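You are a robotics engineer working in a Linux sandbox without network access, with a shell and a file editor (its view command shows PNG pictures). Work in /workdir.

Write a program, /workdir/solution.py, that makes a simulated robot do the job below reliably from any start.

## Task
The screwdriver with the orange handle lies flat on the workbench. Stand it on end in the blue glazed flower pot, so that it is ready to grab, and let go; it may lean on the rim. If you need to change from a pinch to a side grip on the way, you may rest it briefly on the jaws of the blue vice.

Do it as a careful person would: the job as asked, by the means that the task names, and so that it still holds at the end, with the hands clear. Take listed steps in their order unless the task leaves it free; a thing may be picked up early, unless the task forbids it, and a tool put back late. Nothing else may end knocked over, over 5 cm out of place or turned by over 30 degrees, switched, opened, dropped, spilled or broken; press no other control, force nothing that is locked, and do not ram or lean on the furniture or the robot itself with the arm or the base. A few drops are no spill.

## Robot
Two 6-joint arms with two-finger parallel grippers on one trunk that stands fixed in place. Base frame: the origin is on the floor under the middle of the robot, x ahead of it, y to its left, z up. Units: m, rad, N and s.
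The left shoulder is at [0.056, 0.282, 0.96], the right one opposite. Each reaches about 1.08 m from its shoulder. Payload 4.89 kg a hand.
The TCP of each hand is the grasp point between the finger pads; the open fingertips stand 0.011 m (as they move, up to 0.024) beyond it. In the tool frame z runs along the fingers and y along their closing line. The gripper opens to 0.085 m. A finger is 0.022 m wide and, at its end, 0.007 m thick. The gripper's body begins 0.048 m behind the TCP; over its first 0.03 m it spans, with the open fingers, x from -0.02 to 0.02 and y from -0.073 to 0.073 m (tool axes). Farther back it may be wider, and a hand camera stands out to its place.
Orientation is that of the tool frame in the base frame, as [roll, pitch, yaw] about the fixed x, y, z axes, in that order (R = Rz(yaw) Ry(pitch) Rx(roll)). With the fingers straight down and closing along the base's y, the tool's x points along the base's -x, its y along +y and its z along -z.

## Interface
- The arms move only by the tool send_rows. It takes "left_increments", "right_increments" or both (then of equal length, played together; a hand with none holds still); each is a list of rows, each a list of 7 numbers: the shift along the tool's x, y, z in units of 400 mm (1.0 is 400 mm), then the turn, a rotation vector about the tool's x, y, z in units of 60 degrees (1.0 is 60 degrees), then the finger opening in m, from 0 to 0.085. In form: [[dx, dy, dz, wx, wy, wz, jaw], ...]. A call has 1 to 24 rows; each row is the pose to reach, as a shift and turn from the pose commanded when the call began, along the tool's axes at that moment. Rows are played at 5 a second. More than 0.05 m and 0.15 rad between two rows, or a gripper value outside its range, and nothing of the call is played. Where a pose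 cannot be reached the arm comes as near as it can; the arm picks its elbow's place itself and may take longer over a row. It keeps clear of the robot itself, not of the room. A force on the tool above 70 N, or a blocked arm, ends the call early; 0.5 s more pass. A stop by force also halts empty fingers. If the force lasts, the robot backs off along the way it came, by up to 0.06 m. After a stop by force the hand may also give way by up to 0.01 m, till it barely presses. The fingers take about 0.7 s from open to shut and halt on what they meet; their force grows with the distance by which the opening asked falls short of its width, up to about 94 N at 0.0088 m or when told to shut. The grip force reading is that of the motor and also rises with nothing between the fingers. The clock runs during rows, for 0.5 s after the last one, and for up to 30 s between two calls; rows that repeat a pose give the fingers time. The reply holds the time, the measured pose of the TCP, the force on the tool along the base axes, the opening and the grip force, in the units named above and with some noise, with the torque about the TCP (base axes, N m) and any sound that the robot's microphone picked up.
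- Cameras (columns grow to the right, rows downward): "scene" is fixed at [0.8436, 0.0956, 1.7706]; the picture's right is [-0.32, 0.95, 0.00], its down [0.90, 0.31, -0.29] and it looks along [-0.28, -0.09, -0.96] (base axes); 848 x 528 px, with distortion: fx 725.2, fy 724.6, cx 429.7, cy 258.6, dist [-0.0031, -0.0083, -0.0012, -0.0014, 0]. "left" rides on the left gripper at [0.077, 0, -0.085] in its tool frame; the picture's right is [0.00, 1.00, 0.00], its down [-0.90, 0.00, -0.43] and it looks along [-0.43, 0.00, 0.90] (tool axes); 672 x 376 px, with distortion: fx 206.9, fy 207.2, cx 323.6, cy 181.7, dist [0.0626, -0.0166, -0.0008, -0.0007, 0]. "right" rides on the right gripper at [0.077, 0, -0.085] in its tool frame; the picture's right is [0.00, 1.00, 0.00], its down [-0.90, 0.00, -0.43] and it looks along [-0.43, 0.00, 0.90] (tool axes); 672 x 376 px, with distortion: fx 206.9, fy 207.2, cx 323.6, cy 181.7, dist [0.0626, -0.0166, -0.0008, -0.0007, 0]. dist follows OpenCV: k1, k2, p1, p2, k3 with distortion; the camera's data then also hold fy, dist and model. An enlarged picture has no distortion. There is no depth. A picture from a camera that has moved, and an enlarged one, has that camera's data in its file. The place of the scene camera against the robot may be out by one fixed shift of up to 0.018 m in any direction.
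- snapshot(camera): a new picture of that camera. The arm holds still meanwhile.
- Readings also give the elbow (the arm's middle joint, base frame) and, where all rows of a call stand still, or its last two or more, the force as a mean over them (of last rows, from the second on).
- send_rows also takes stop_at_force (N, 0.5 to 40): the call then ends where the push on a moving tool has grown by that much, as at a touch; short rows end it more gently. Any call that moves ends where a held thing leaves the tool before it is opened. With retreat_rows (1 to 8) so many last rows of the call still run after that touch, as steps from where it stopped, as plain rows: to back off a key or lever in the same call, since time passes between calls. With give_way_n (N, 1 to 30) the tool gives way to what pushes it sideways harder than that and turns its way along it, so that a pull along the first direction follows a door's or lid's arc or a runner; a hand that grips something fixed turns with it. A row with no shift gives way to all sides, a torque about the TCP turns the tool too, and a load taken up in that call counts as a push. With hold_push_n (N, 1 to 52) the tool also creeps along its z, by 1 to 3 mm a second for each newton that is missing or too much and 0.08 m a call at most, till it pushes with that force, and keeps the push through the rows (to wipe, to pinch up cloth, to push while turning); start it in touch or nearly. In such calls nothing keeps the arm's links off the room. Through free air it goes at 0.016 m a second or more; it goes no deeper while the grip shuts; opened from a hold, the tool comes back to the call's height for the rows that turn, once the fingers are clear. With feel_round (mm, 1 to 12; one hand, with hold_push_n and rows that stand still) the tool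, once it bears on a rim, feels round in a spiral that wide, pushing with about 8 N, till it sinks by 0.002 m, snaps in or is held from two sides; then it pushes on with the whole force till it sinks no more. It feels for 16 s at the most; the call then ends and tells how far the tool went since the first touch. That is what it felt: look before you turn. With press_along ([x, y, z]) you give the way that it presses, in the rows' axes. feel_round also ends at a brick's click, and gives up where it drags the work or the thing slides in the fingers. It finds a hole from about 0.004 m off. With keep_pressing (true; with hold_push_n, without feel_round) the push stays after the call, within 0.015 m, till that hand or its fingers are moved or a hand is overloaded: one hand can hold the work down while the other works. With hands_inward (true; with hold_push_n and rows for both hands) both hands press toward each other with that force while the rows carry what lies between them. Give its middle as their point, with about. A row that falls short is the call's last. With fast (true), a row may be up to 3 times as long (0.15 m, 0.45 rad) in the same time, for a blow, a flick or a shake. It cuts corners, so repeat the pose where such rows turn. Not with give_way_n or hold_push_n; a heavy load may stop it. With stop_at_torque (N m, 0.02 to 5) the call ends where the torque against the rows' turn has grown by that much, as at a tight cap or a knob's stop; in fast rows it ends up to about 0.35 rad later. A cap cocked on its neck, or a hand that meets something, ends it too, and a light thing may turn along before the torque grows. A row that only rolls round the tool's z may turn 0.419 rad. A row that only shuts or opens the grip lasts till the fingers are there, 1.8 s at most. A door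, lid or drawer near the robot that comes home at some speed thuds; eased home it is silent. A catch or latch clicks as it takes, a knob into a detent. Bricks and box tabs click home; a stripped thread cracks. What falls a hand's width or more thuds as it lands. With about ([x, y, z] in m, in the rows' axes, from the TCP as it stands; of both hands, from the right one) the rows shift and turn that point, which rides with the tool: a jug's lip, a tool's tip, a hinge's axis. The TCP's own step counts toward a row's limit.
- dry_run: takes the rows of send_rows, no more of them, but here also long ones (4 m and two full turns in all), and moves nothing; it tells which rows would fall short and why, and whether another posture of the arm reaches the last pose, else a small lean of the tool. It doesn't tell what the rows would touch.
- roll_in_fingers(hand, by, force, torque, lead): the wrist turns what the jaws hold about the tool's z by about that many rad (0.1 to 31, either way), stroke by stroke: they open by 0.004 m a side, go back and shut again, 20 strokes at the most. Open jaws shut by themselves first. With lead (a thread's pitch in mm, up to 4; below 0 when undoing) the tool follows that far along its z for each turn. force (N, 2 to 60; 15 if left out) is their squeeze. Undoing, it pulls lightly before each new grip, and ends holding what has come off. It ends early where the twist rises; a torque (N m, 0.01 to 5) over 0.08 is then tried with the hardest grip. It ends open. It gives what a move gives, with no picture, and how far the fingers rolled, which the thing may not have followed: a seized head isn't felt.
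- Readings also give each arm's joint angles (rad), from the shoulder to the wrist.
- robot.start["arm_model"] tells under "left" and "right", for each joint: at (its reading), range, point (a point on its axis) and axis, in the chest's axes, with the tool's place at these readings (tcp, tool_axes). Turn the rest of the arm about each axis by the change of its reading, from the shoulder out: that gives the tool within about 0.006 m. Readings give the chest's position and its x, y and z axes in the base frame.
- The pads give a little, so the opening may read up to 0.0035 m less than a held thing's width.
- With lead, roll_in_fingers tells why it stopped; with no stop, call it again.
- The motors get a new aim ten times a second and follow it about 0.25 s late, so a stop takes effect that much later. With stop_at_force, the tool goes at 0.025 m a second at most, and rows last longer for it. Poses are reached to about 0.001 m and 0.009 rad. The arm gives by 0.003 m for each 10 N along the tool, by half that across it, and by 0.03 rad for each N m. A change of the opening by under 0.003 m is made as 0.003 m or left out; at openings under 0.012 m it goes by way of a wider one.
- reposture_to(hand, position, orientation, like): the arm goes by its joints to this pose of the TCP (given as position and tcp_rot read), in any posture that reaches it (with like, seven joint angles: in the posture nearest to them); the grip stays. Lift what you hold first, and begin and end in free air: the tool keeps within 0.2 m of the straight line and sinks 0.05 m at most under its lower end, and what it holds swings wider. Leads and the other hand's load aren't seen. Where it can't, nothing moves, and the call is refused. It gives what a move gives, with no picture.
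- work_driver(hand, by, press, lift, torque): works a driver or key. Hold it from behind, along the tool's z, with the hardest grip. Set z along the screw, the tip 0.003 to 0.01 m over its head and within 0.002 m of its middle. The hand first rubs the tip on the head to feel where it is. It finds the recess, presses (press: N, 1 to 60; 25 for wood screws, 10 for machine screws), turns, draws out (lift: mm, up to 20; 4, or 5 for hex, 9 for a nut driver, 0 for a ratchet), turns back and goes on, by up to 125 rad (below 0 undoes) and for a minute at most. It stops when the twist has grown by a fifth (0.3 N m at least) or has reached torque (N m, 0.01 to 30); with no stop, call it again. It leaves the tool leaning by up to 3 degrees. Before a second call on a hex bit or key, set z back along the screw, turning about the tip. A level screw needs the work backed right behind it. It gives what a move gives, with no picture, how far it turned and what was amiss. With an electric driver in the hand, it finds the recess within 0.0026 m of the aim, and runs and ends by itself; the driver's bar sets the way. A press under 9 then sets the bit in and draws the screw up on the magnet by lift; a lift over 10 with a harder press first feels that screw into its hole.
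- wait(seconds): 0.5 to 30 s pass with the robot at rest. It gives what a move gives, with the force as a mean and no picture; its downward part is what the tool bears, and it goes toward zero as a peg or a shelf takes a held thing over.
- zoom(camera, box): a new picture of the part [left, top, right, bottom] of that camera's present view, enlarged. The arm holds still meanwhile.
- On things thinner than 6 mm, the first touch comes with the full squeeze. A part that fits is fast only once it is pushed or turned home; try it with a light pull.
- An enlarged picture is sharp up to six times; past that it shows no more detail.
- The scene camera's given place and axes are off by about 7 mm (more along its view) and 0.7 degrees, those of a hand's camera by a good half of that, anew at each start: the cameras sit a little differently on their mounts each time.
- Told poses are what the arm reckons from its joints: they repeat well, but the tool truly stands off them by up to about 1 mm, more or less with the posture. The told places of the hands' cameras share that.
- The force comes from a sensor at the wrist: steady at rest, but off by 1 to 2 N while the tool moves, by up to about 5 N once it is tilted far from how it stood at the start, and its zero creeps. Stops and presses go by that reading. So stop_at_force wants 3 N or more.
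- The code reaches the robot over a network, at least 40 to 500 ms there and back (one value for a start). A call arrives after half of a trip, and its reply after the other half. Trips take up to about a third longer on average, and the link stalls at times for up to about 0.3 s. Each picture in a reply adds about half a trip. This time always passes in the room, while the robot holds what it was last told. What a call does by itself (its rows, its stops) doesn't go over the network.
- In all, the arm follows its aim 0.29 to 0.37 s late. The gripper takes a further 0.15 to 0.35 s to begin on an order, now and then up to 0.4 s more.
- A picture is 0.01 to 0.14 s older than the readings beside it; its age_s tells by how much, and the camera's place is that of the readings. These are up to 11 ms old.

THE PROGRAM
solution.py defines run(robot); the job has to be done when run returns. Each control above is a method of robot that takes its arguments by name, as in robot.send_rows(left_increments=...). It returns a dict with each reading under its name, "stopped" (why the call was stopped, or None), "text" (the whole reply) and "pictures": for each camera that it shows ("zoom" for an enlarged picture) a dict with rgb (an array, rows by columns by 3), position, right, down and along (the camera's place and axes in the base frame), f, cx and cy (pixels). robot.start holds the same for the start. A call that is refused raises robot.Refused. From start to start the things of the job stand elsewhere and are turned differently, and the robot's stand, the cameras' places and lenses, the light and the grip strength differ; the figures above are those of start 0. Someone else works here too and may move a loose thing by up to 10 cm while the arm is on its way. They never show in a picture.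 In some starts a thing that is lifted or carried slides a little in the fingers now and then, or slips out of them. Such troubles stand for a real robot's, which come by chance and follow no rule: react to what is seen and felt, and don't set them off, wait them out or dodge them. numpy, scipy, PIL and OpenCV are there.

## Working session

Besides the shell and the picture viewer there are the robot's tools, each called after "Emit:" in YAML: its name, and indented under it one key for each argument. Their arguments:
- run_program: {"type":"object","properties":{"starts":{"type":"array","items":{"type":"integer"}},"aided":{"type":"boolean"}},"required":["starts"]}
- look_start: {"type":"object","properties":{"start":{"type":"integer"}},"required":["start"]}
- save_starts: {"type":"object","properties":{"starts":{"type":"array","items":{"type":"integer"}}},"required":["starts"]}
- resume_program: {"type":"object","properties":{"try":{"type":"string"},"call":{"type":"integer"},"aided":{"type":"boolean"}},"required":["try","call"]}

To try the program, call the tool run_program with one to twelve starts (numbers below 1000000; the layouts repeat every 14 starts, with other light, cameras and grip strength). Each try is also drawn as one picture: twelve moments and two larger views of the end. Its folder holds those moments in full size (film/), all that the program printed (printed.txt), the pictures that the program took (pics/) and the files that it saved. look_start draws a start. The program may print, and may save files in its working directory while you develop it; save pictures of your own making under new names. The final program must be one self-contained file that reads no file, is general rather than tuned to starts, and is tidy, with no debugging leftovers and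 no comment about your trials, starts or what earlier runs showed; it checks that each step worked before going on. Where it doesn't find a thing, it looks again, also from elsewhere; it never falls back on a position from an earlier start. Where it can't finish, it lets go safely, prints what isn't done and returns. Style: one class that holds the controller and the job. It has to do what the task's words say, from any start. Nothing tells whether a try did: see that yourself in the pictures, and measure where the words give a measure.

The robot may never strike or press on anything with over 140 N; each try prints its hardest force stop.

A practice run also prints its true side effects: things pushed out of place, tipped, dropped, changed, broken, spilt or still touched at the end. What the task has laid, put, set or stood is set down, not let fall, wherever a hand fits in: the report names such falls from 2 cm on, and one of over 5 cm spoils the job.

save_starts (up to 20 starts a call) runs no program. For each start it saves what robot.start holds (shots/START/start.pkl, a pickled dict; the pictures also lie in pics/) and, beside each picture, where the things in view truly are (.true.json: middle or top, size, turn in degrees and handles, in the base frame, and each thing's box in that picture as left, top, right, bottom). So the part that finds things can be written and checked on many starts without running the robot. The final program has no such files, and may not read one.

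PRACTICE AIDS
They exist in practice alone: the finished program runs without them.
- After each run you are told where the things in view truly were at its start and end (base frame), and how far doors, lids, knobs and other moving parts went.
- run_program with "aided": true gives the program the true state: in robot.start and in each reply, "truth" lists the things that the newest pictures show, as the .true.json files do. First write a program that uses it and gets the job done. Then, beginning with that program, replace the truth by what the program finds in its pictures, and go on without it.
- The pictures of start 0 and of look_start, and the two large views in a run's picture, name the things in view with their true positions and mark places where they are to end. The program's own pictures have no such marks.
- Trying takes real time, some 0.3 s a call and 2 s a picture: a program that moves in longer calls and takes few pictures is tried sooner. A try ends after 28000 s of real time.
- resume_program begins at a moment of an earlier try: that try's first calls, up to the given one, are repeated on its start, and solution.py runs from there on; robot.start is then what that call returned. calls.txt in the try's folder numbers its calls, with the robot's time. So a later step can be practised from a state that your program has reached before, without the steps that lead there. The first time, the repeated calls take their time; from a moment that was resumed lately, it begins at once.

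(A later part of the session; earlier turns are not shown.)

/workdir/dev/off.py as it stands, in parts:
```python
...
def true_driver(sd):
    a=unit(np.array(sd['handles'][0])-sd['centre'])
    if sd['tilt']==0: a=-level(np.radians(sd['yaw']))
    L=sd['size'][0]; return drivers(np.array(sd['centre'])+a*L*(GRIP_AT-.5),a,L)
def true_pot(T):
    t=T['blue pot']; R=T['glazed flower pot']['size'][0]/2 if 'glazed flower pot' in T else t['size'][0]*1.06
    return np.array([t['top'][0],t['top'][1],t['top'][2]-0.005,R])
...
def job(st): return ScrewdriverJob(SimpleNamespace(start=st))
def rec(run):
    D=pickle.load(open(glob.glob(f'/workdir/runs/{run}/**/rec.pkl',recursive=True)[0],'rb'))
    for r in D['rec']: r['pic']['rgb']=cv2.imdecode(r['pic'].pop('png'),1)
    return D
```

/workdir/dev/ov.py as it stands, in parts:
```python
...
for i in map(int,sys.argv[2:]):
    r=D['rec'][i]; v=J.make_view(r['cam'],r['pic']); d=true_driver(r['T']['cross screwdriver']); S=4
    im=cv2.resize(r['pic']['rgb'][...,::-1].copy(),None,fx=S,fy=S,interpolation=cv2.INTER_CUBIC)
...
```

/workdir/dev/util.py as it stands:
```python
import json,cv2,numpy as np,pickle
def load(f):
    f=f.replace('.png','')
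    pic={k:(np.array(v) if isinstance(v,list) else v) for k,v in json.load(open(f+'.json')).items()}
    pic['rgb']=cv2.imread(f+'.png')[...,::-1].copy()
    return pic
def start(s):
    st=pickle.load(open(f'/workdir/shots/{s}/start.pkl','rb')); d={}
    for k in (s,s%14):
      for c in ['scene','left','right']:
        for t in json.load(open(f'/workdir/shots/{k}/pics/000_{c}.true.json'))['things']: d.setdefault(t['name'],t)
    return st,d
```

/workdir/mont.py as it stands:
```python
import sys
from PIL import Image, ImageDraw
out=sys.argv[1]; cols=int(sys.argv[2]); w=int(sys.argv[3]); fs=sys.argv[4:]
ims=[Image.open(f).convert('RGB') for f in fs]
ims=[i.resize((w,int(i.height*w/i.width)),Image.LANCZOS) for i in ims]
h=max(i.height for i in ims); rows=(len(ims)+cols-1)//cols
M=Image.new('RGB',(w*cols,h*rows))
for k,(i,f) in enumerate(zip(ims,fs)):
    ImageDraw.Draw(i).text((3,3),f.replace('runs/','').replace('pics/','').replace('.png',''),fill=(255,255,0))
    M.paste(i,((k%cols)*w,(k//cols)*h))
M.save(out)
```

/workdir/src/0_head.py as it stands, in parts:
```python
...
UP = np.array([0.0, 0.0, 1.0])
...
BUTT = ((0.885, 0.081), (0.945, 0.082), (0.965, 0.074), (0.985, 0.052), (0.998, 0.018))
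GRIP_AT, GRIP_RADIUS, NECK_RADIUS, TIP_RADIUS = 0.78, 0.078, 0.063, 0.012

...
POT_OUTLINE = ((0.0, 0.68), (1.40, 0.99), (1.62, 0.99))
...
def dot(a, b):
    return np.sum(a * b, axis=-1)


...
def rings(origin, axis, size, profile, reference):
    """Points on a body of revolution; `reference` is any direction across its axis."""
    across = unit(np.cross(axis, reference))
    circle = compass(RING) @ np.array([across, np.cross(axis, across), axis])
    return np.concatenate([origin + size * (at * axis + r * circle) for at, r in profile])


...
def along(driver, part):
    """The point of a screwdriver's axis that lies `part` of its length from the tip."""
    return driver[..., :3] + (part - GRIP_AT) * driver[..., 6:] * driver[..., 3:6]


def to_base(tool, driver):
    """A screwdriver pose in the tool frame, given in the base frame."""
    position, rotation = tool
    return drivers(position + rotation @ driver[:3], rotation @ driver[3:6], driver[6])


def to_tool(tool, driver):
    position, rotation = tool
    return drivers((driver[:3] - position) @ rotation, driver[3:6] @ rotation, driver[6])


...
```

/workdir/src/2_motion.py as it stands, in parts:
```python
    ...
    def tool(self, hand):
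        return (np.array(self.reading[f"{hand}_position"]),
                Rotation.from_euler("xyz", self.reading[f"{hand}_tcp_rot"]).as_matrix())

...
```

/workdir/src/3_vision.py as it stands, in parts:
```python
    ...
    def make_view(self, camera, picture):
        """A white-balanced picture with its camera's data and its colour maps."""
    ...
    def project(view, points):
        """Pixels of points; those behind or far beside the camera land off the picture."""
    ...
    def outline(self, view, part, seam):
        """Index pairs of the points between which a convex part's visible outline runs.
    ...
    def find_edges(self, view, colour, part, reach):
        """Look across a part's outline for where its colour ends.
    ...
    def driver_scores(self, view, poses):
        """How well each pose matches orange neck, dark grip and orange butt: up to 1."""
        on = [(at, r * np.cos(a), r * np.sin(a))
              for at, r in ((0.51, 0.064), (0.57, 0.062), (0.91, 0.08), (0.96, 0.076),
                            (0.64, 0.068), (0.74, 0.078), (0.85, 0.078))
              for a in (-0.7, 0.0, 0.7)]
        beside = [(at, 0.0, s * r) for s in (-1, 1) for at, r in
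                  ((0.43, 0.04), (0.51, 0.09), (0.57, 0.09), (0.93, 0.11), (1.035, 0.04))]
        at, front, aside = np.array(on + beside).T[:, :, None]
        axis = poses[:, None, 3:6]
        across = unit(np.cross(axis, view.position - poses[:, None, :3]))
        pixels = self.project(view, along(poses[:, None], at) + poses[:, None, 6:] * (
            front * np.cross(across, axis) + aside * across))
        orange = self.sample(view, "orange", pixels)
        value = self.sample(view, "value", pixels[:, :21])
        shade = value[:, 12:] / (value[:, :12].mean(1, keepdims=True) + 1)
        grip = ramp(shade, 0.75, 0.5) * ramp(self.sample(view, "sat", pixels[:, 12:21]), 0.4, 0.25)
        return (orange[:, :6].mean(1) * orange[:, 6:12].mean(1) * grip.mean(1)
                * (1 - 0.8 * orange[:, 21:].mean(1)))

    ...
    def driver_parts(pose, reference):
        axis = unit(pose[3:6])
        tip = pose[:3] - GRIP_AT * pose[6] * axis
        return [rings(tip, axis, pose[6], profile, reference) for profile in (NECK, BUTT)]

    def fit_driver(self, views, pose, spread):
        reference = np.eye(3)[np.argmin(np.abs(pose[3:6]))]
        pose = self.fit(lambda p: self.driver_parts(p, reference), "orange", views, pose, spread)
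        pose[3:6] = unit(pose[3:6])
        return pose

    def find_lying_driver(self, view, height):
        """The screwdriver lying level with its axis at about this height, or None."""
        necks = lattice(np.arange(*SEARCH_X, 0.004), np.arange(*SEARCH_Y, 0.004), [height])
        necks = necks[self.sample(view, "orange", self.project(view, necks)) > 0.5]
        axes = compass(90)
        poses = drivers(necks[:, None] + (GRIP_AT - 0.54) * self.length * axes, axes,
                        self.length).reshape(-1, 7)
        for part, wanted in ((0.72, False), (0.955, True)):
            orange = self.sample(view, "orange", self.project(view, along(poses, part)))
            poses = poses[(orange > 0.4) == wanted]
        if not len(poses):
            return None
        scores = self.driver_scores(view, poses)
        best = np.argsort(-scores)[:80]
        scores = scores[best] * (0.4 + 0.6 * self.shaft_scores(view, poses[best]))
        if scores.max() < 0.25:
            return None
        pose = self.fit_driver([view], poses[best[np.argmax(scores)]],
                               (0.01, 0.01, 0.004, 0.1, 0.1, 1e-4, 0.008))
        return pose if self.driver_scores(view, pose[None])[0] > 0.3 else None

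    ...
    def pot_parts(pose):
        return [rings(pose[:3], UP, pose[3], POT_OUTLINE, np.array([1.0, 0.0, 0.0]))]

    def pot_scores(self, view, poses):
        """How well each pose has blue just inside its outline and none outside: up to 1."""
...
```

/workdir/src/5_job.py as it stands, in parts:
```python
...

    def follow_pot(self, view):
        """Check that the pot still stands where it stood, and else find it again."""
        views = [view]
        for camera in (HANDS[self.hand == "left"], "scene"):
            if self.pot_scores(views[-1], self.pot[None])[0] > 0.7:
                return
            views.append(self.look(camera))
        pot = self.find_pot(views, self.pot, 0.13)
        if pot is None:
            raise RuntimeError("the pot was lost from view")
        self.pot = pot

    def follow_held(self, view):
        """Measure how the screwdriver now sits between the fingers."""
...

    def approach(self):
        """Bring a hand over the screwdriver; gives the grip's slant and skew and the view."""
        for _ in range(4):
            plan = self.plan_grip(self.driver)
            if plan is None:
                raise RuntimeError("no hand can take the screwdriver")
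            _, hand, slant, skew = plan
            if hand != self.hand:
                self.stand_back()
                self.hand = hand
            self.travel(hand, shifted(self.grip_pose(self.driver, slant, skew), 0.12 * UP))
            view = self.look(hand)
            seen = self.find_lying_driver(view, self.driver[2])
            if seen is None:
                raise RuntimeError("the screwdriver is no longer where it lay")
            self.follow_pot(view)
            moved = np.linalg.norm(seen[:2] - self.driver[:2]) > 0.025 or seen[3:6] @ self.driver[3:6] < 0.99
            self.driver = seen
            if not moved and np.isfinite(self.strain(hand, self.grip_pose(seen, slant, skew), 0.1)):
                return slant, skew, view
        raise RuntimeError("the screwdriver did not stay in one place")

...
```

```bash
cd /workdir/dev && cat > cal.py <<'E'
from off import *
import copy
from scipy.optimize import least_squares
runs=sys.argv[1:]; data=[]; keys=[]
for run in runs:
    D=rec(run); J=job(D['start'])
    for r in D['rec'][:3]: J.make_view(r['cam'],r['pic'])
    for r in D['rec']:
        if r['cam']==r['hand'] and ('pick_up' in r['where'] or 'approach' in r['where']) and 'follow_pot' not in r['where']:
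            k=(run,r['cam'])
            if k not in keys: keys.append(k)
            data.append((keys.index(k),J.make_view(r['cam'],r['pic']),true_driver(r['T']['cross screwdriver'])))
print(len(data),'views')
N0=np.array(((0.628, 0.056), (0.56, 0.060), (0.535, 0.058), (0.52, 0.051), (0.512, 0.036))); B0=np.array(((0.90, 0.077), (0.945, 0.077), (0.968, 0.069), (0.987, 0.048), (0.999, 0.018)))
def model(x,k,v,d):
    c=x[20+6*k:26+6*k]; w=copy.copy(v); w.position=v.position+c[:3]@v.axes; w.axes=Rotation.from_rotvec(c[3:]).as_matrix()@v.axes
    return w,[rings(along(d,0),d[3:6],d[6],p,UP) for p in (N0+x[:10].reshape(5,2),B0+x[10:20].reshape(5,2))]
x=np.zeros(20+6*len(keys)); sig=np.r_[np.tile([.01,.006],10),np.tile([.0025]*3+[.004]*3,len(keys))]
for reach in (.5,.35,.25,.15,.1,.1,.1):
    E=[]
    for k,v,d in data:
        w,parts=model(x,k,v,d); E.append([J.find_edges(w,'orange',p,reach) for p in parts])
    def res(z):
        o=[]
        for (k,v,d),e in zip(data,E):
            w,parts=model(z*sig,k,v,d)
            o+=[dot(b@J.project(w,p)-f,n) for p,(b,n,f) in zip(parts,e)]
        o=np.concatenate(o); res.o=o
        return np.r_[np.sign(o)*np.sqrt(np.log1p(o*o))*0.3,z]
    x=least_squares(res,x/sig,max_nfev=6).x*sig; print(reach,len(res.o),np.median(abs(res.o)))
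np.set_printoptions(precision=4)
print((N0+x[:10].reshape(5,2)).round(4).tolist(),(B0+x[10:20].reshape(5,2)).round(4).tolist()); print(x[20:].reshape(-1,6)*([1000]*3+[57.3]*3))
E
time python3 cal.py 010_start{0,1,2,3,11,12}
```

```text
32 views
0.5 2258 0.604077686579129
0.35 2442 0.5191097189341429
0.25 2470 0.5101292198229006
0.15 2459 0.4937376943842552
0.1 2447 0.4870372039684342
0.1 2452 0.49210509375243316
0.1 2449 0.49224533557185246
[[0.6287, 0.056], [0.5592, 0.0611], [0.5354, 0.0617], [0.5166, 0.0533], [0.5091, 0.0378]] [[0.9102, 0.0803], [0.9489, 0.0803], [0.9744, 0.073], [0.9913, 0.0499], [1.0014, 0.0185]]
[[-0.661  -1.2054  3.591   0.0688  0.2016  0.0058]
 [ 1.2046  2.0732 -4.083   0.1163 -0.0005  0.1964]
 [ 7.4218 -0.4251  2.3911 -0.0498 -0.1655  0.0635]
 [-0.4726 -0.4723 -5.6819 -0.059  -0.0511  0.0298]
 [ 1.4588 -1.395   0.9963  0.1645 -0.0731  0.0364]
 [ 3.315  -2.6523  2.6777  0.1104 -0.1523  0.0831]]
real	0m19.810s
user	0m23.421s
sys	0m0.308s
```

```bash
cd /workdir && python3 - <<'E'
p='/workdir/src/0_head.py'; s=open(p).read()
import re
s=re.sub(r'NECK = .*','NECK = ((0.629, 0.056), (0.559, 0.061), (0.535, 0.061), (0.517, 0.053), (0.509, 0.038))',s,1)
s=re.sub(r'BUTT = .*','BUTT = ((0.91, 0.08), (0.949, 0.08), (0.974, 0.073), (0.991, 0.05), (1.0, 0.018))',s,1)
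s=s.replace('0.78, 0.078, 0.063, 0.012','0.78, 0.078, 0.06, 0.012')
open(p,'w').write(s)
p='/workdir/src/3_vision.py'; s=open(p).read()
s=s.replace('''((0.51, 0.064), (0.57, 0.062), (0.91, 0.08), (0.96, 0.076),
                            (0.64, 0.068), (0.74, 0.078), (0.85, 0.078))''','''((0.54, 0.06), (0.6, 0.058), (0.93, 0.078), (0.97, 0.072),
                            (0.665, 0.066), (0.77, 0.078), (0.875, 0.078))''')
s=s.replace('((0.43, 0.04), (0.51, 0.09), (0.57, 0.09), (0.93, 0.11), (1.035, 0.04))','((0.46, 0.04), (0.54, 0.088), (0.6, 0.088), (0.945, 0.108), (1.037, 0.04))')
s=s.replace('(GRIP_AT - 0.54)','(GRIP_AT - 0.57)').replace('((0.72, False), (0.955, True))','((0.76, False), (0.965, True))')
open(p,'w').write(s)
E
cd dev; cat > th.py <<'E'
from off import *
mm=lambda v:np.round(np.asarray(v)*1000,1)
for run in sys.argv[1:]:
    D=rec(run); J=job(D['start']); print('==',run)
    for r in D['rec'][:3]: J.make_view(r['cam'],r['pic'])
    for i,r in enumerate(D['rec']):
        if r['cam']!=r['hand'] or 'survey' in r['where']: continue
        v=J.make_view(r['cam'],r['pic']); t=true_driver(r['T']['cross screwdriver']); J.reading=r['r']; J.hand=r['hand']; tl=J.tool(J.hand)
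        if 'approach' in r['where']: d=J.find_lying_driver(v,t[2]+.003); views=[v]
        elif 'pick_up' in r['where'] and not r['held']:
            views.append(v); d=J.fit_driver(views,d,(0.01, 0.01, 0.015, 0.1, 0.1, 1e-4, 0.01)); J.length=d[6]; J.held=None
        elif r['held']:
            if J.held is None: J.held=to_tool(tl,d)
            J.follow_held(v); d=to_base(tl,J.held)
        else: continue
        a,b=to_tool(tl,d),to_tool(tl,t); f=lambda h:np.degrees([np.arctan2(-h[5],-h[3]),np.arcsin(h[4])])
        print(i,int(r['held']),'grip',mm((a-b)[:3]),'tip',mm(along(a,0)-along(b,0)),'dL',mm(d[6]-t[6]),'ang',f(a).round(1),f(b).round(1),'score %.2f'%J.driver_scores(v,d[None])[0])
E
python3 th.py 010_start{0,1,2,3,11,12}
```

```text
== 010_start0
3 0 grip [ 1.5  1.3 -4.4] tip [ 1.2  4.5 -4.7] dL -0.5 ang [40.1 -0.7] [40.1  0.5] score 0.99
5 0 grip [16.2 57.2  7.6] tip [16.1 66.   7.6] dL -0.4 ang [40.2 -0.2] [40.2  3. ] score 0.00
9 0 grip [ 0.8  1.9 -3.6] tip [ 1.3  2.9 -3.1] dL 0.9 ang [40.  -0.3] [40.  0.] score 1.00
11 0 grip [ 1.5  1.8 -4.6] tip [ 1.5  2.6 -4.6] dL -0.0 ang [40.1 -0.1] [40.1  0.2] score 0.93
12 0 grip [ 0.4  1.4 -3.3] tip [ 1.4  2.2 -2.5] dL 1.7 ang [40.1 -0.2] [40.1  0.1] score 0.87
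13 1 grip [ 0.1  1.  -3.4] tip [ 3.6  0.5 -5.6] dL 1.7 ang [38.7  0.5] [40.1  0.3] score 0.83
14 1 grip [-0.3  0.8 -2.7] tip [ 2.9  0.6 -4.6] dL 1.7 ang [38.7  0.4] [40.   0.3] score 0.83
15 1 grip [ 1.1  0.9 -2.4] tip [ 2.   3.3 -1.4] dL 1.7 ang [39.6  0.3] [39.5  1.2] score 0.83
18 1 grip [ 1.   1.3 -2.2] tip [ 2.1  2.  -1.5] dL 1.7 ang [39.6  0.3] [39.7  0.5] score 0.76
20 1 grip [ 0.8  0.9 -2.6] tip [ 1.4  2.1 -1.3] dL 1.7 ang [39.5  0.3] [39.3  0.7] score 0.83
21 1 grip [ 1.3  1.6 -2.4] tip [ 3.1  2.2 -2.6] dL 1.7 ang [38.9  0.2] [39.4  0.4] score 0.83
22 1 grip [ 0.1  1.6 -2.6] tip [ 2.5  2.1 -3.6] dL 1.7 ang [39.2  0.2] [40.   0.4] score 0.83
== 010_start1
3 0 grip [ 3.4 -1.4  1.7] tip [1.7 1.  0.2] dL -2.9 ang [40.2 -0.8] [40.2  0.2] score 1.00
5 0 grip [ 2.3 -1.5  2.5] tip [0.7 0.7 1.1] dL -2.8 ang [40.1 -0.2] [40.1  0.7] score 0.77
6 0 grip [ 1.4 -1.5  3.4] tip [0.3 0.8 2.5] dL -1.8 ang [40.1 -0.2] [40.1  0.7] score 0.83
7 1 grip [ 0.5 -1.5  4. ] tip [ 2.   0.2 -0.3] dL -1.8 ang [38.4 -1.4] [40.1 -0.8] score 0.83
8 1 grip [ 1.2 -1.   3.7] tip [ 2.4  0.3 -0. ] dL -1.8 ang [38.6 -1.3] [40.  -0.8] score 0.88
9 1 grip [ 0.6 -2.6  3.2] tip [-0.1  1.4  1.7] dL -1.8 ang [39.  -1.2] [39.3  0.4] score 0.80
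11 1 grip [ 0.1 -2.3  2.5] tip [ 1.5 -0.1 -1.5] dL -1.8 ang [38.7 -1.1] [40.2 -0.2] score 0.83
== 010_start2
3 0 grip [ 0.1 -8.9 -2.8] tip [ -0.2 -10.4  -3. ] dL -0.3 ang [40.   5.4] [40.   4.9] score 0.99
6 0 grip [ 1.7 -8.  -4.3] tip [ 0.6 -9.3 -5.3] dL -1.8 ang [40.   4.8] [40.   4.3] score 0.84
7 0 grip [ 0.8 -7.8 -2.8] tip [ 0.7 -8.8 -2.8] dL -0.0 ang [40.   4.7] [40.   4.3] score 0.83
8 1 grip [ 0.6 -7.9 -2.5] tip [ 1.9 -5.8 -4.4] dL -0.0 ang [39.2 -3.2] [40.1 -2.5] score 0.83
9 1 grip [ 0.4 -8.2 -2.5] tip [ 2.2 -6.6 -4.9] dL -0.0 ang [38.8 -3.1] [40.  -2.5] score 0.88
10 1 grip [-0.1 -7.  -3.3] tip [-0.8 -5.7 -2.6] dL -0.0 ang [39.6 -2.8] [39.2 -2.3] score 0.74
12 1 grip [-0.3 -6.6 -3. ] tip [-0.5 -5.2 -3. ] dL -0.0 ang [39.3 -2.8] [39.3 -2.3] score 0.77
== 010_start3
3 0 grip [-0.7 -0.3 -1.1] tip [-3.8  1.1 -1.7] dL -4.1 ang [10.   0.3] [10.   0.9] score 0.99
5 0 grip [-2.1 -0.   2.3] tip [-4.1  0.9  1.9] dL -2.6 ang [10.  0.] [10.   0.4] score 0.93
6 0 grip [-3.5  0.4  5.1] tip [-3.2  1.   5.2] dL 0.4 ang [10.   0.2] [10.   0.4] score 0.81
7 1 grip [-3.2  0.6  5.5] tip [-3.   0.8  6.6] dL 0.4 ang [10.4 -0.2] [10.  -0.1] score 0.93
8 1 grip [-3.3 -0.4  5.8] tip [-3.7  0.6  9.9] dL 0.4 ang [11.4 -0.5] [ 9.8 -0.1] score 0.79
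9 1 grip [-4.  -0.4  4.4] tip [-4.3  1.6  8.4] dL 0.4 ang [10.2 -0.6] [8.7 0.1] score 0.92
11 1 grip [-3.1 -0.7  5. ] tip [-2.9  2.5  6.2] dL 0.4 ang [10.4 -0.6] [9.9 0.7] score 0.99
12 1 grip [-4.2 -0.5  4.6] tip [-4.3  2.6  7.3] dL 0.4 ang [10.5 -0.4] [9.4 0.7] score 0.97
13 1 grip [-4.2 -0.7  5. ] tip [-4.2  2.3  7.1] dL 0.4 ang [10.6 -0.4] [9.7 0.7] score 0.98
== 010_start11
3 0 grip [ 2.  -2.1 -1.5] tip [ 1.7 -1.7 -1.7] dL -0.5 ang [30.1 -0.3] [30.1 -0.2] score 0.80
5 0 grip [ 3.6 -2.  -5.7] tip [-0.4 -1.3 -8.1] dL -5.9 ang [30.1 -0.4] [30.1 -0.1] score 0.78
6 0 grip [ 2.4 -1.8 -4.6] tip [-1.3 -1.1 -6.7] dL -5.4 ang [30.1  0.1] [30.1  0.3] score 0.65
7 1 grip [ 1.1 -1.5 -4.8] tip [  0.5  -1.3 -12.6] dL -5.4 ang [27.6 -1.8] [30.1 -1.6] score 0.75
8 1 grip [ 1.3 -1.4 -4. ] tip [  0.2  -1.9 -10.8] dL -5.4 ang [28.  -1.5] [30.  -1.7] score 0.73
9 1 grip [ 1.6 -1.2 -5.1] tip [-1.5  1.  -8.2] dL -5.4 ang [28.1 -1.4] [28.6 -0.5] score 0.75
12 1 grip [ 1.9 -1.3 -5.1] tip [ -0.1   1.9 -10.2] dL -5.4 ang [28.  -1.4] [29.3 -0.1] score 0.72
14 1 grip [ 2.3 -1.7 -5.2] tip [  0.9  -0.3 -11.4] dL -5.4 ang [28.1 -1.2] [29.9 -0.6] score 0.86
15 1 grip [ 1.6 -1.6 -5.3] tip [-0.9 -0.5 -9.7] dL -5.4 ang [28.5 -1.1] [29.5 -0.7] score 0.80
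16 1 grip [ 2.3 -1.1 -5.4] tip [-0.3 -0.9 -9.5] dL -5.4 ang [28.5 -1.1] [29.4 -1. ] score 0.80
== 010_start12
3 0 grip [ 1.6 -4.3 -4.9] tip [ 0.6 -3.7 -5.7] dL -1.7 ang [40.1 -0.5] [40.1 -0.2] score 0.93
5 0 grip [ 0.4 -4.2 -4. ] tip [ 0.1 -3.6 -4.2] dL -0.4 ang [40.1  0.2] [40.1  0.4] score 0.76
6 0 grip [-0.1 -4.1 -3.8] tip [-0.2 -3.3 -3.8] dL -0.1 ang [40.1  0.1] [40.1  0.4] score 0.79
7 1 grip [-1.5 -3.7 -3.7] tip [ 0.1 -3.7 -5.7] dL -0.1 ang [39.1 -3.6] [40.  -3.6] score 0.66
8 1 grip [-1.1 -3.1 -4. ] tip [-0.7 -2.5 -4.6] dL -0.1 ang [39.6 -3.9] [39.9 -3.6] score 0.66
9 1 grip [-0.5 -4.  -3.6] tip [ 0.9 -1.6 -5.6] dL -0.1 ang [39.5 -3.6] [40.4 -2.8] score 0.68
12 1 grip [-0.4 -2.8 -4. ] tip [ 0.9 -2.3 -5.7] dL -0.1 ang [39.8 -3.4] [40.6 -3.2] score 0.69
13 1 grip [-0.2 -3.4 -3.9] tip [-1.5 -2.8 -2.4] dL -0.1 ang [40.1 -3.4] [39.3 -3.1] score 0.72
14 1 grip [ 0.3 -4.1 -4. ] tip [-0.3 -0.4 -3.5] dL -0.1 ang [39.7 -3.3] [39.5 -2. ] score 0.73<stdin>:3: DeprecationWarning: 'count' is passed as positional argument
<stdin>:4: DeprecationWarning: 'count' is passed as positional argument
```

```bash
cd /workdir/dev && cat > cal2.py <<'E'
from off import *
import copy
from scipy.optimize import least_squares
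runs=sys.argv[1:]; data=[]; keys=[]
for run in runs:
    D=rec(run); J=job(D['start'])
    for r in D['rec'][:3]: J.make_view(r['cam'],r['pic'])
    for r in D['rec']:
        if r['cam']=='scene': continue
        k=(run,r['cam'])
        if k not in keys: keys.append(k)
        v=J.make_view(r['cam'],r['pic'])
        if r['cam']==r['hand'] and ('pick_up' in r['where'] or 'approach' in r['where']) and 'follow_pot' not in r['where']:
            data.append((keys.index(k),v,true_driver(r['T']['cross screwdriver'])))
        elif J.pot_scores(v,true_pot(r['T'])[None])[0]>.5: data.append((keys.index(k),v,true_pot(r['T'])))
print(len(data),'views')
P0=np.array(POT_OUTLINE); n=P0.size
def model(x,k,v,d):
    c=x[n+6*k:n+6+6*k]; w=copy.copy(v); w.position=v.position+c[:3]@v.axes; w.axes=Rotation.from_rotvec(c[3:]).as_matrix()@v.axes
    return w,(J.driver_parts(d,UP) if len(d)==7 else [rings(d[:3],UP,d[3],P0+x[:n].reshape(-1,2),np.array([1.,0,0]))])
x=np.zeros(n+6*len(keys)); sig=np.r_[np.tile([.05,.03],n//2),np.tile([.003]*3+[.004]*3,len(keys))]
for reach in (.5,.35,.25,.15,.1,.1):
    E=[]
    for k,v,d in data:
        w,parts=model(x,k,v,d); E.append([J.find_edges(w,'orange' if len(d)==7 else 'blue',p,reach) for p in parts])
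    def res(z):
        o=[]
        for (k,v,d),e in zip(data,E):
            w,parts=model(z*sig,k,v,d)
            o+=[dot(b@J.project(w,p)-f,n) for p,(b,n,f) in zip(parts,e)]
        o=np.concatenate(o); res.o=o
        return np.r_[np.sign(o)*np.sqrt(np.log1p(o*o))*0.3,z]
    x=least_squares(res,x/sig,max_nfev=4).x*sig; print(reach,len(res.o),np.median(abs(res.o)))
np.set_printoptions(precision=2)
print((P0+x[:n].reshape(-1,2)).round(3).tolist()); print(keys); print(x[n:].reshape(-1,6)*([1000]*3+[57.3]*3))
E
time python3 cal2.py 010_start{0,1,2,3,11,12}; cd ..; ls runs/010_start11/pics/*.png | tr '\n' ' '; python3 mont.py my/m.png 3 672 runs/010_start11/pics/0{22,26,29,31,33,35,37}_right.png runs/010_start3/pics/0{21,24,26,30,32}_left.png
```

```text
90 views
0.5 5315 0.5791989789154742
0.35 5366 0.48994251319971915
0.25 5324 0.47750443424924016
0.15 5276 0.46542261051979805
0.1 5265 0.4583286065385394
0.1 5265 0.45846069394822875
[[-0.028, 0.635], [1.426, 0.943], [1.657, 0.958]]
[('010_start0', 'left'), ('010_start0', 'right'), ('010_start1', 'left'), ('010_start1', 'right'), ('010_start2', 'left'), ('010_start2', 'right'), ('010_start3', 'left'), ('010_start3', 'right'), ('010_start11', 'left'), ('010_start11', 'right'), ('010_start12', 'left'), ('010_start12', 'right')]
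[[-0.76 -0.96  3.52 -0.01  0.32  0.34]
 [-1.21 -0.58 -0.21 -0.02  0.08  0.04]
 [ 1.05  0.84  0.2   0.06 -0.08  0.03]
 [ 1.19  2.12 -4.29  0.04 -0.01  0.23]
 [ 7.56 -0.17  2.26 -0.22 -0.11  0.06]
 [-1.56  1.45  0.69  0.11  0.16 -0.08]
 [-0.87 -0.78 -5.69  0.05 -0.26  0.04]
 [-1.51 -1.69  1.47 -0.11  0.17  0.08]
 [ 1.82  1.61 -0.86  0.1  -0.1   0.02]
 [ 0.91 -1.79  1.03  0.28 -0.28  0.09]
 [ 0.43  0.34  0.73  0.02 -0.04  0.  ]
 [ 3.75 -2.85  3.15  0.25 -0.03 -0.11]]
runs/010_start11/pics/000_left.png runs/010_start11/pics/000_right.png runs/010_start11/pics/000_scene.png runs/010_start11/pics/003_scene.png runs/010_start11/pics/004_left.png runs/010_start11/pics/005_right.png runs/010_start11/pics/008_right.png runs/010_start11/pics/009_left.png runs/010_start11/pics/011_right.png runs/010_start11/pics/014_right.png runs/010_start11/pics/020_right.png runs/010_start11/pics/022_right.png runs/010_start11/pics/026_right.png runs/010_start11/pics/027_left.png runs/010_start11/pics/028_scene.png runs/010_start11/pics/030_right.png runs/010_start11/pics/031_left.png runs/010_start11/pics/034_right.png runs/010_start11/pics/036_right.png runs/010_start11/pics/039_right.png runs/010_start11/pics/041_right.png runs/010_start11/pics/044_right.png runs/010_start11/pics/046_scene.png runs/010_start11/pics/047_left.png runs/010_start11/pics/048_right.png 
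real	0m29.814s
user	0m31.277s
sys	0m0.762s
Traceback (most recent call last):
  File "/workdir/mont.py", line 4, in <module>
    ims=[Image.open(f).convert('RGB') for f in fs]
         ~~~~~~~~~~^^^
FileNotFoundError: [Errno 2] No such file or directory: 'runs/010_start11/pics/029_right.png'
```

View /workdir/my/m.png

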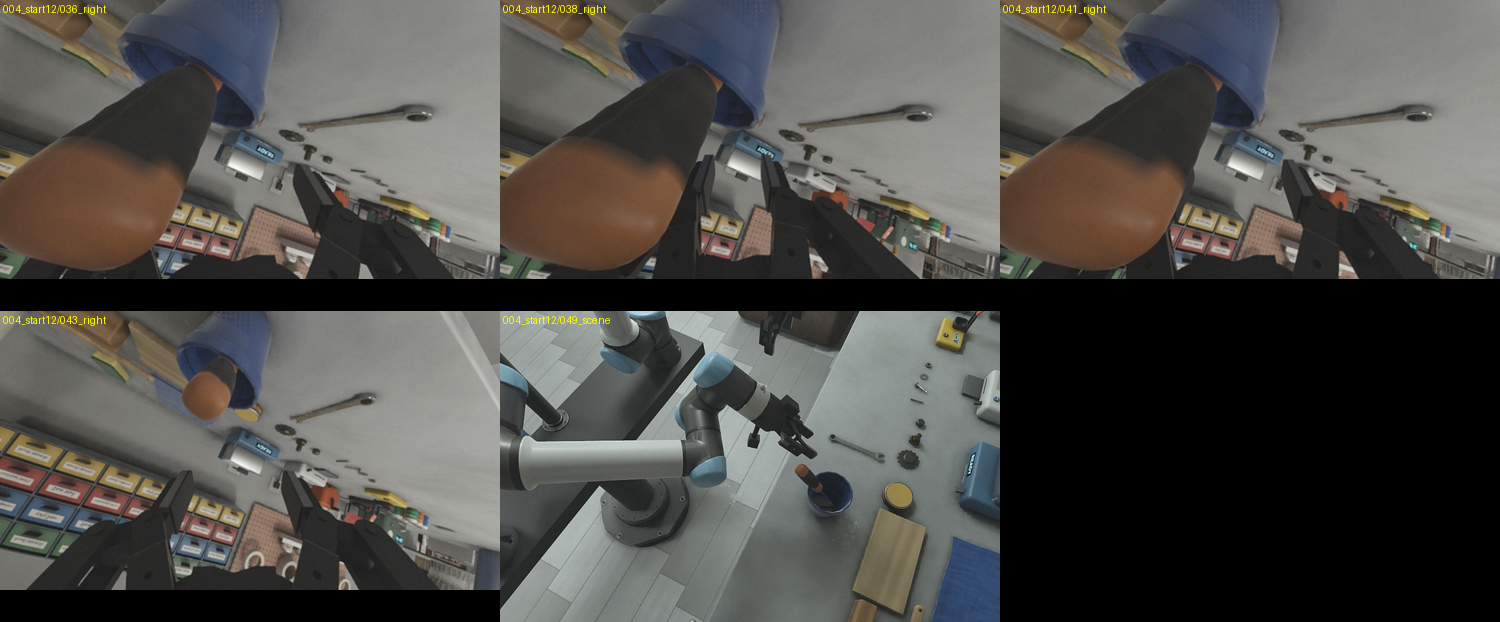

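```bash
cd /workdir && sed -i 's/^POT_OUTLINE = .*/POT_OUTLINE = ((0.0, 0.65), (1.42, 0.945), (1.65, 0.96))/' src/0_head.py && cd dev && cat > mv.py <<'E'
from off import *
# mv.py run:where-or-indices ... : montage of recorded pictures with true outlines
out=[]
for a in sys.argv[1:]:
    run,sel=a.split(':'); D=rec(run); J=job(D['start'])
    for r in D['rec'][:3]: J.make_view(r['cam'],r['pic'])
    idx=list(map(int,sel.split(','))) if sel[0] in '-0123456789' else [i for i,r in enumerate(D['rec']) if sel in r['where'] and r['cam']==r['hand']]
    for i in idx:
        r=D['rec'][i]; v=J.make_view(r['cam'],r['pic']); im=r['pic']['rgb'][...,::-1].copy(); P=lambda x:tuple(J.project(v,x).round().astype(int).tolist()); txt=''
        if r['T'] and 'cross screwdriver' in r['T']:
            d=true_driver(r['T']['cross screwdriver']); p=true_pot(r['T'])
            for part in J.pot_parts(p):
                for a,b in J.outline(v,part,False): cv2.line(im,P(part[a]),P(part[b]),(0,255,0),1)
            cv2.circle(im,P(along(d,0)),3,(0,0,255),1); txt=' pot %.2f drv %.2f'%(J.pot_scores(v,p[None])[0],J.driver_scores(v,d[None])[0])
        im=cv2.resize(im,(672,376)); cv2.putText(im,f'{run} {i} {r["cam"]}'+txt,(5,15),0,.5,(0,255,255)); out.append(im)
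while len(out)%3: out.append(0*out[0])
cv2.imwrite('/workdir/my/m.png',np.vstack([np.hstack(out[i:i+3]) for i in range(0,len(out),3)]))
E
python3 mv.py 010_start11:set_in_pot 010_start3:set_in_pot 010_start2:set_in_pot
```

```text
(no output)
```

View /workdir/my/m.png

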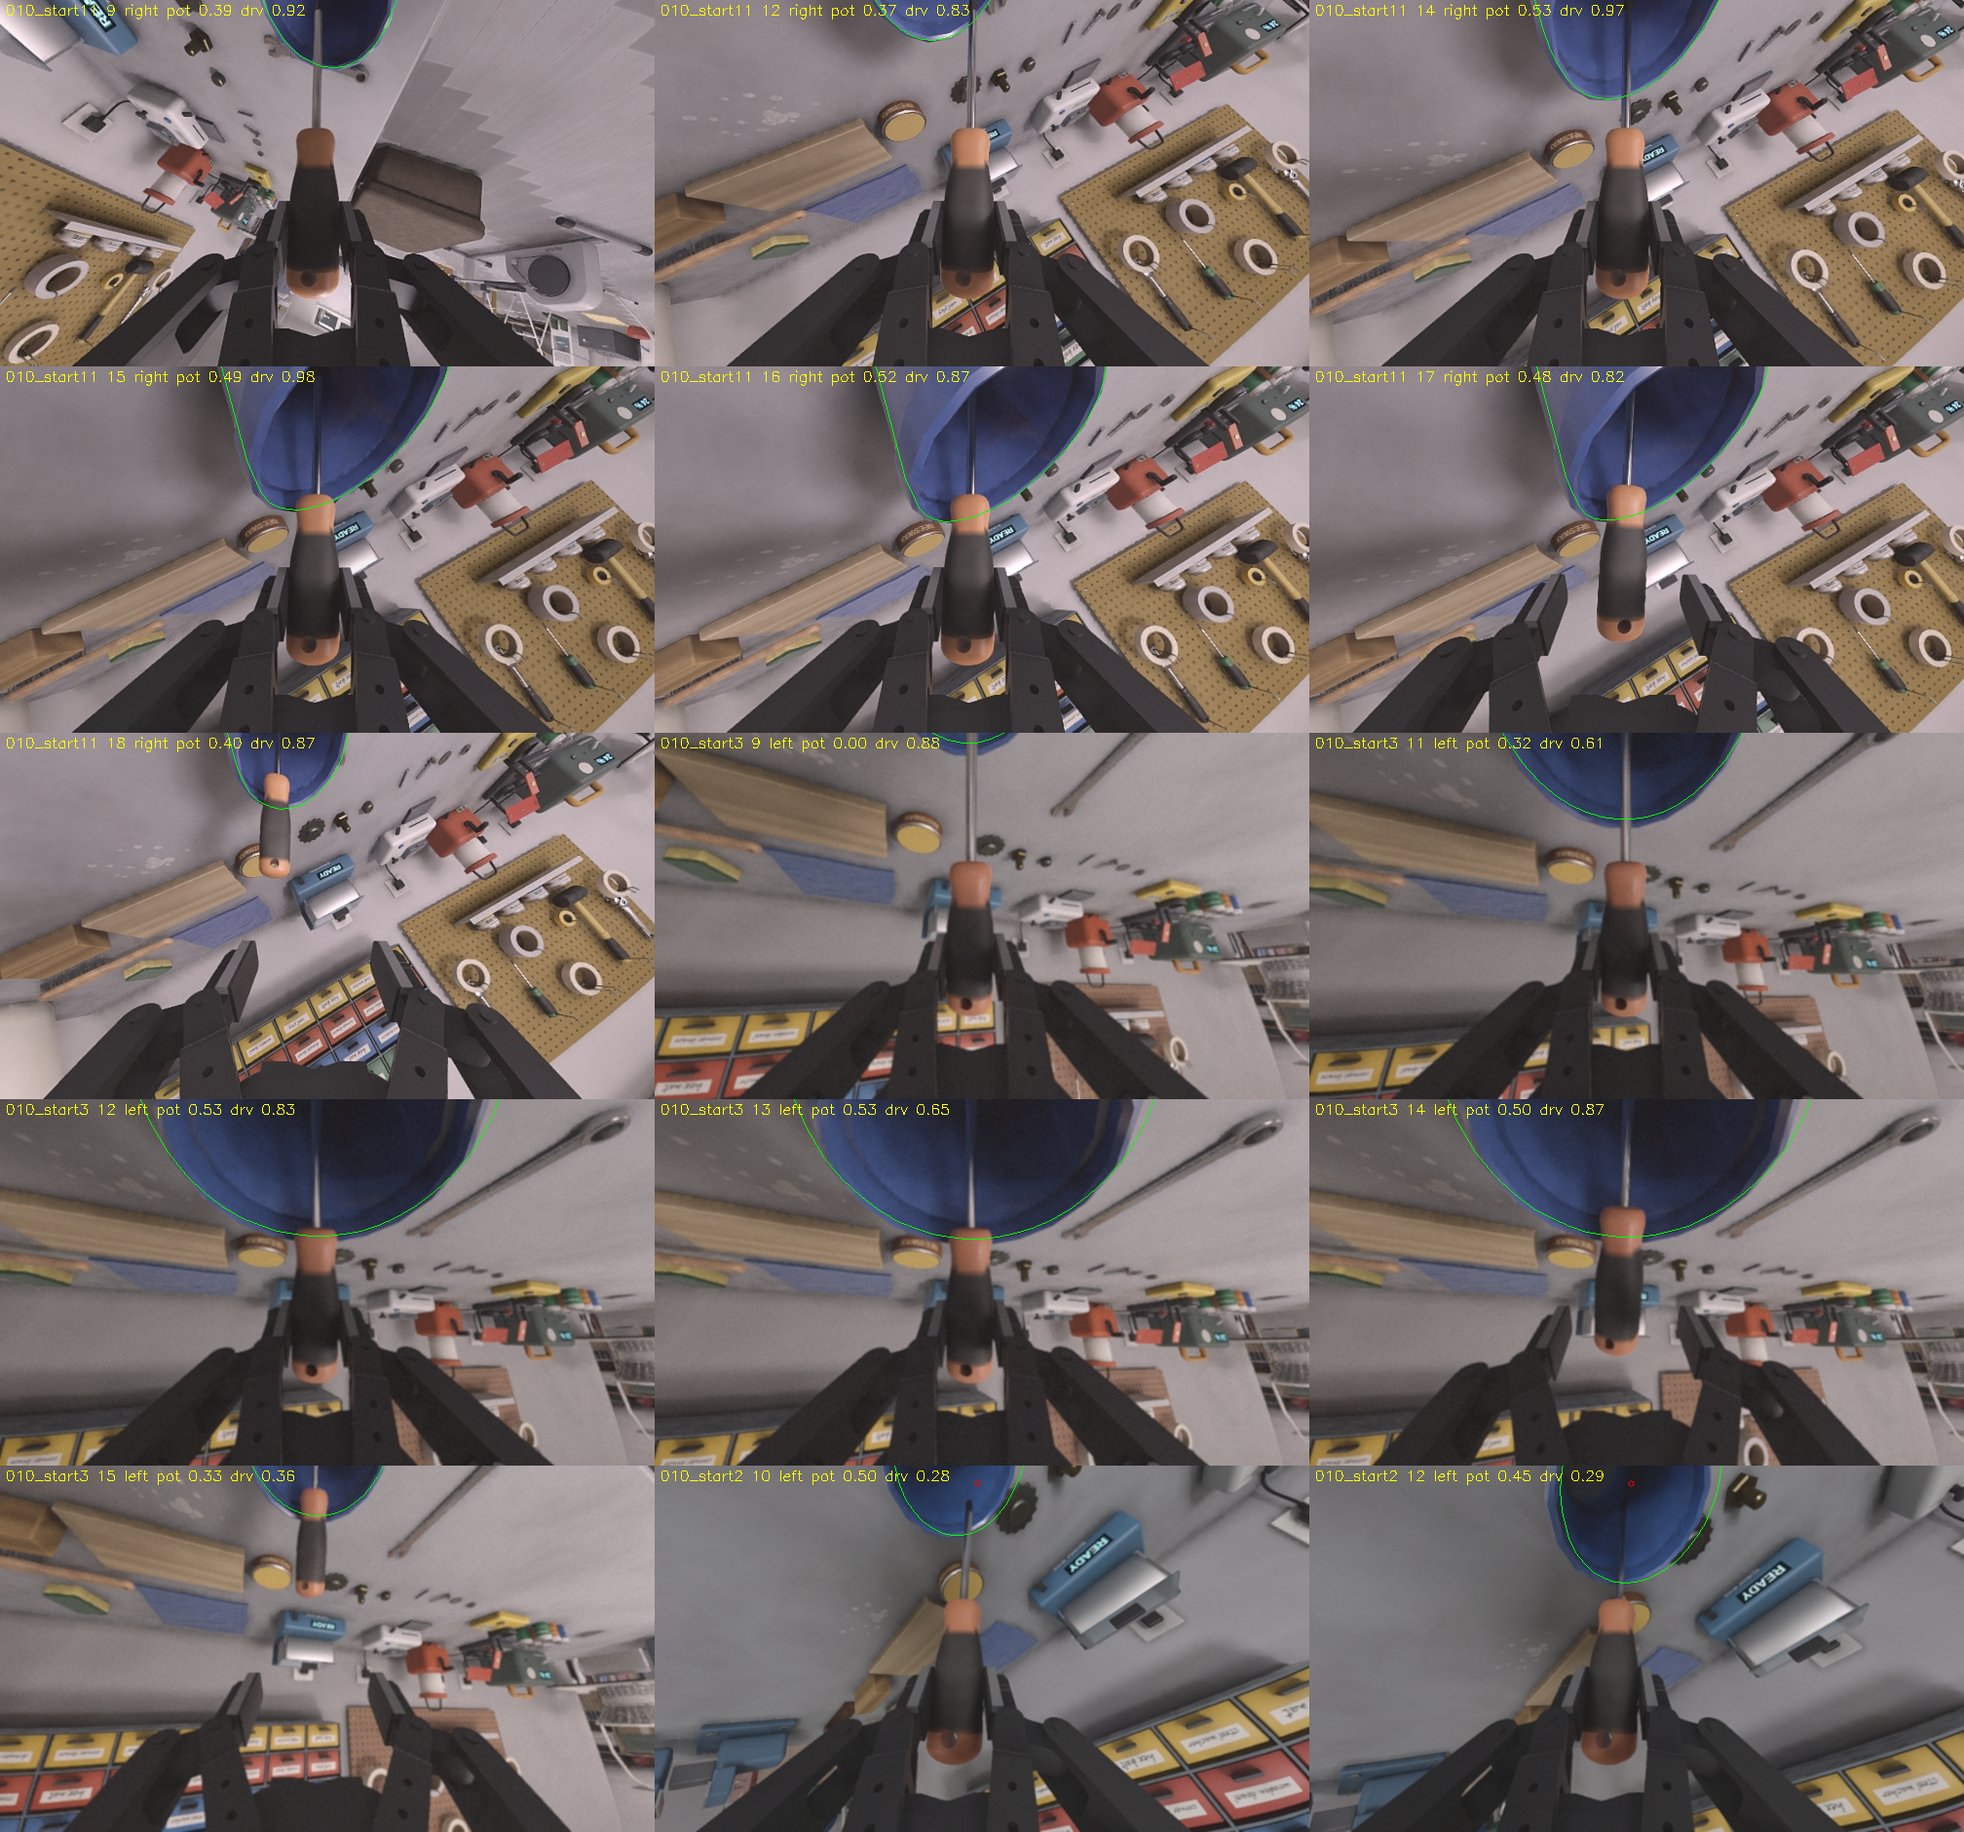

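```bash
cd /workdir && sed -i 's/^POT_OUTLINE = .*/POT_OUTLINE = ((0.0, 0.67), (1.42, 0.98), (1.63, 0.99))/' src/0_head.py && cd dev && sed -e 's/\[0\]>.5: data/[0]>.3: data/' -e 's/x=np.zeros(n+6\*len(keys)); sig=np.r_\[\(.*\)\]$/x=np.zeros(n+6*len(keys)+2); sig=np.r_[\1,1,1]/' -e 's/o+=\[dot(b@J.project(w,p)-f,n) for/o+=[dot(b@J.project(w,p)-f,n)-z[-1-(len(d)==7)] for/' -e 's/print(x\[n:\].reshape/print(x[-2:],x[n:-2].reshape/' cal2.py > cal3.py && python3 cal3.py 010_start{0,1,2,3,11,12} | cut -c1-150
```

```text
102 views
0.5 5801 0.5742899091326686
0.35 5880 0.5047021393200493
0.25 5821 0.48160911965017916
0.15 5772 0.4481625412144736
0.1 5759 0.43760475112296887
0.1 5757 0.43535949678835173
[[-0.045, 0.647], [1.435, 0.955], [1.67, 0.959]]
[('010_start0', 'left'), ('010_start0', 'right'), ('010_start1', 'left'), ('010_start1', 'right'), ('010_start2', 'left'), ('010_start2', 'right'), ('
[-0.12  0.35] [[-0.75 -0.9   3.36 -0.03  0.31  0.32]
 [-1.1  -0.68 -0.07 -0.03  0.08  0.05]
 [ 0.97  0.76  0.39  0.05 -0.08  0.03]
 [ 1.2   2.12 -4.47  0.02 -0.    0.22]
 [ 7.56 -0.19  2.09 -0.22 -0.11  0.07]
 [-1.61  1.5   0.84  0.12  0.17 -0.08]
 [-0.83 -1.09 -6.52  0.06 -0.28  0.01]
 [-1.39 -1.78  1.71 -0.12  0.17  0.09]
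 [ 1.82  1.5  -0.54  0.09 -0.1   0.02]
 [ 1.   -1.56  0.83  0.21 -0.28 -0.01]
 [ 0.35  0.17  1.14  0.01 -0.04  0.  ]
 [ 3.82 -2.65  2.97  0.21 -0.03 -0.16]]
```

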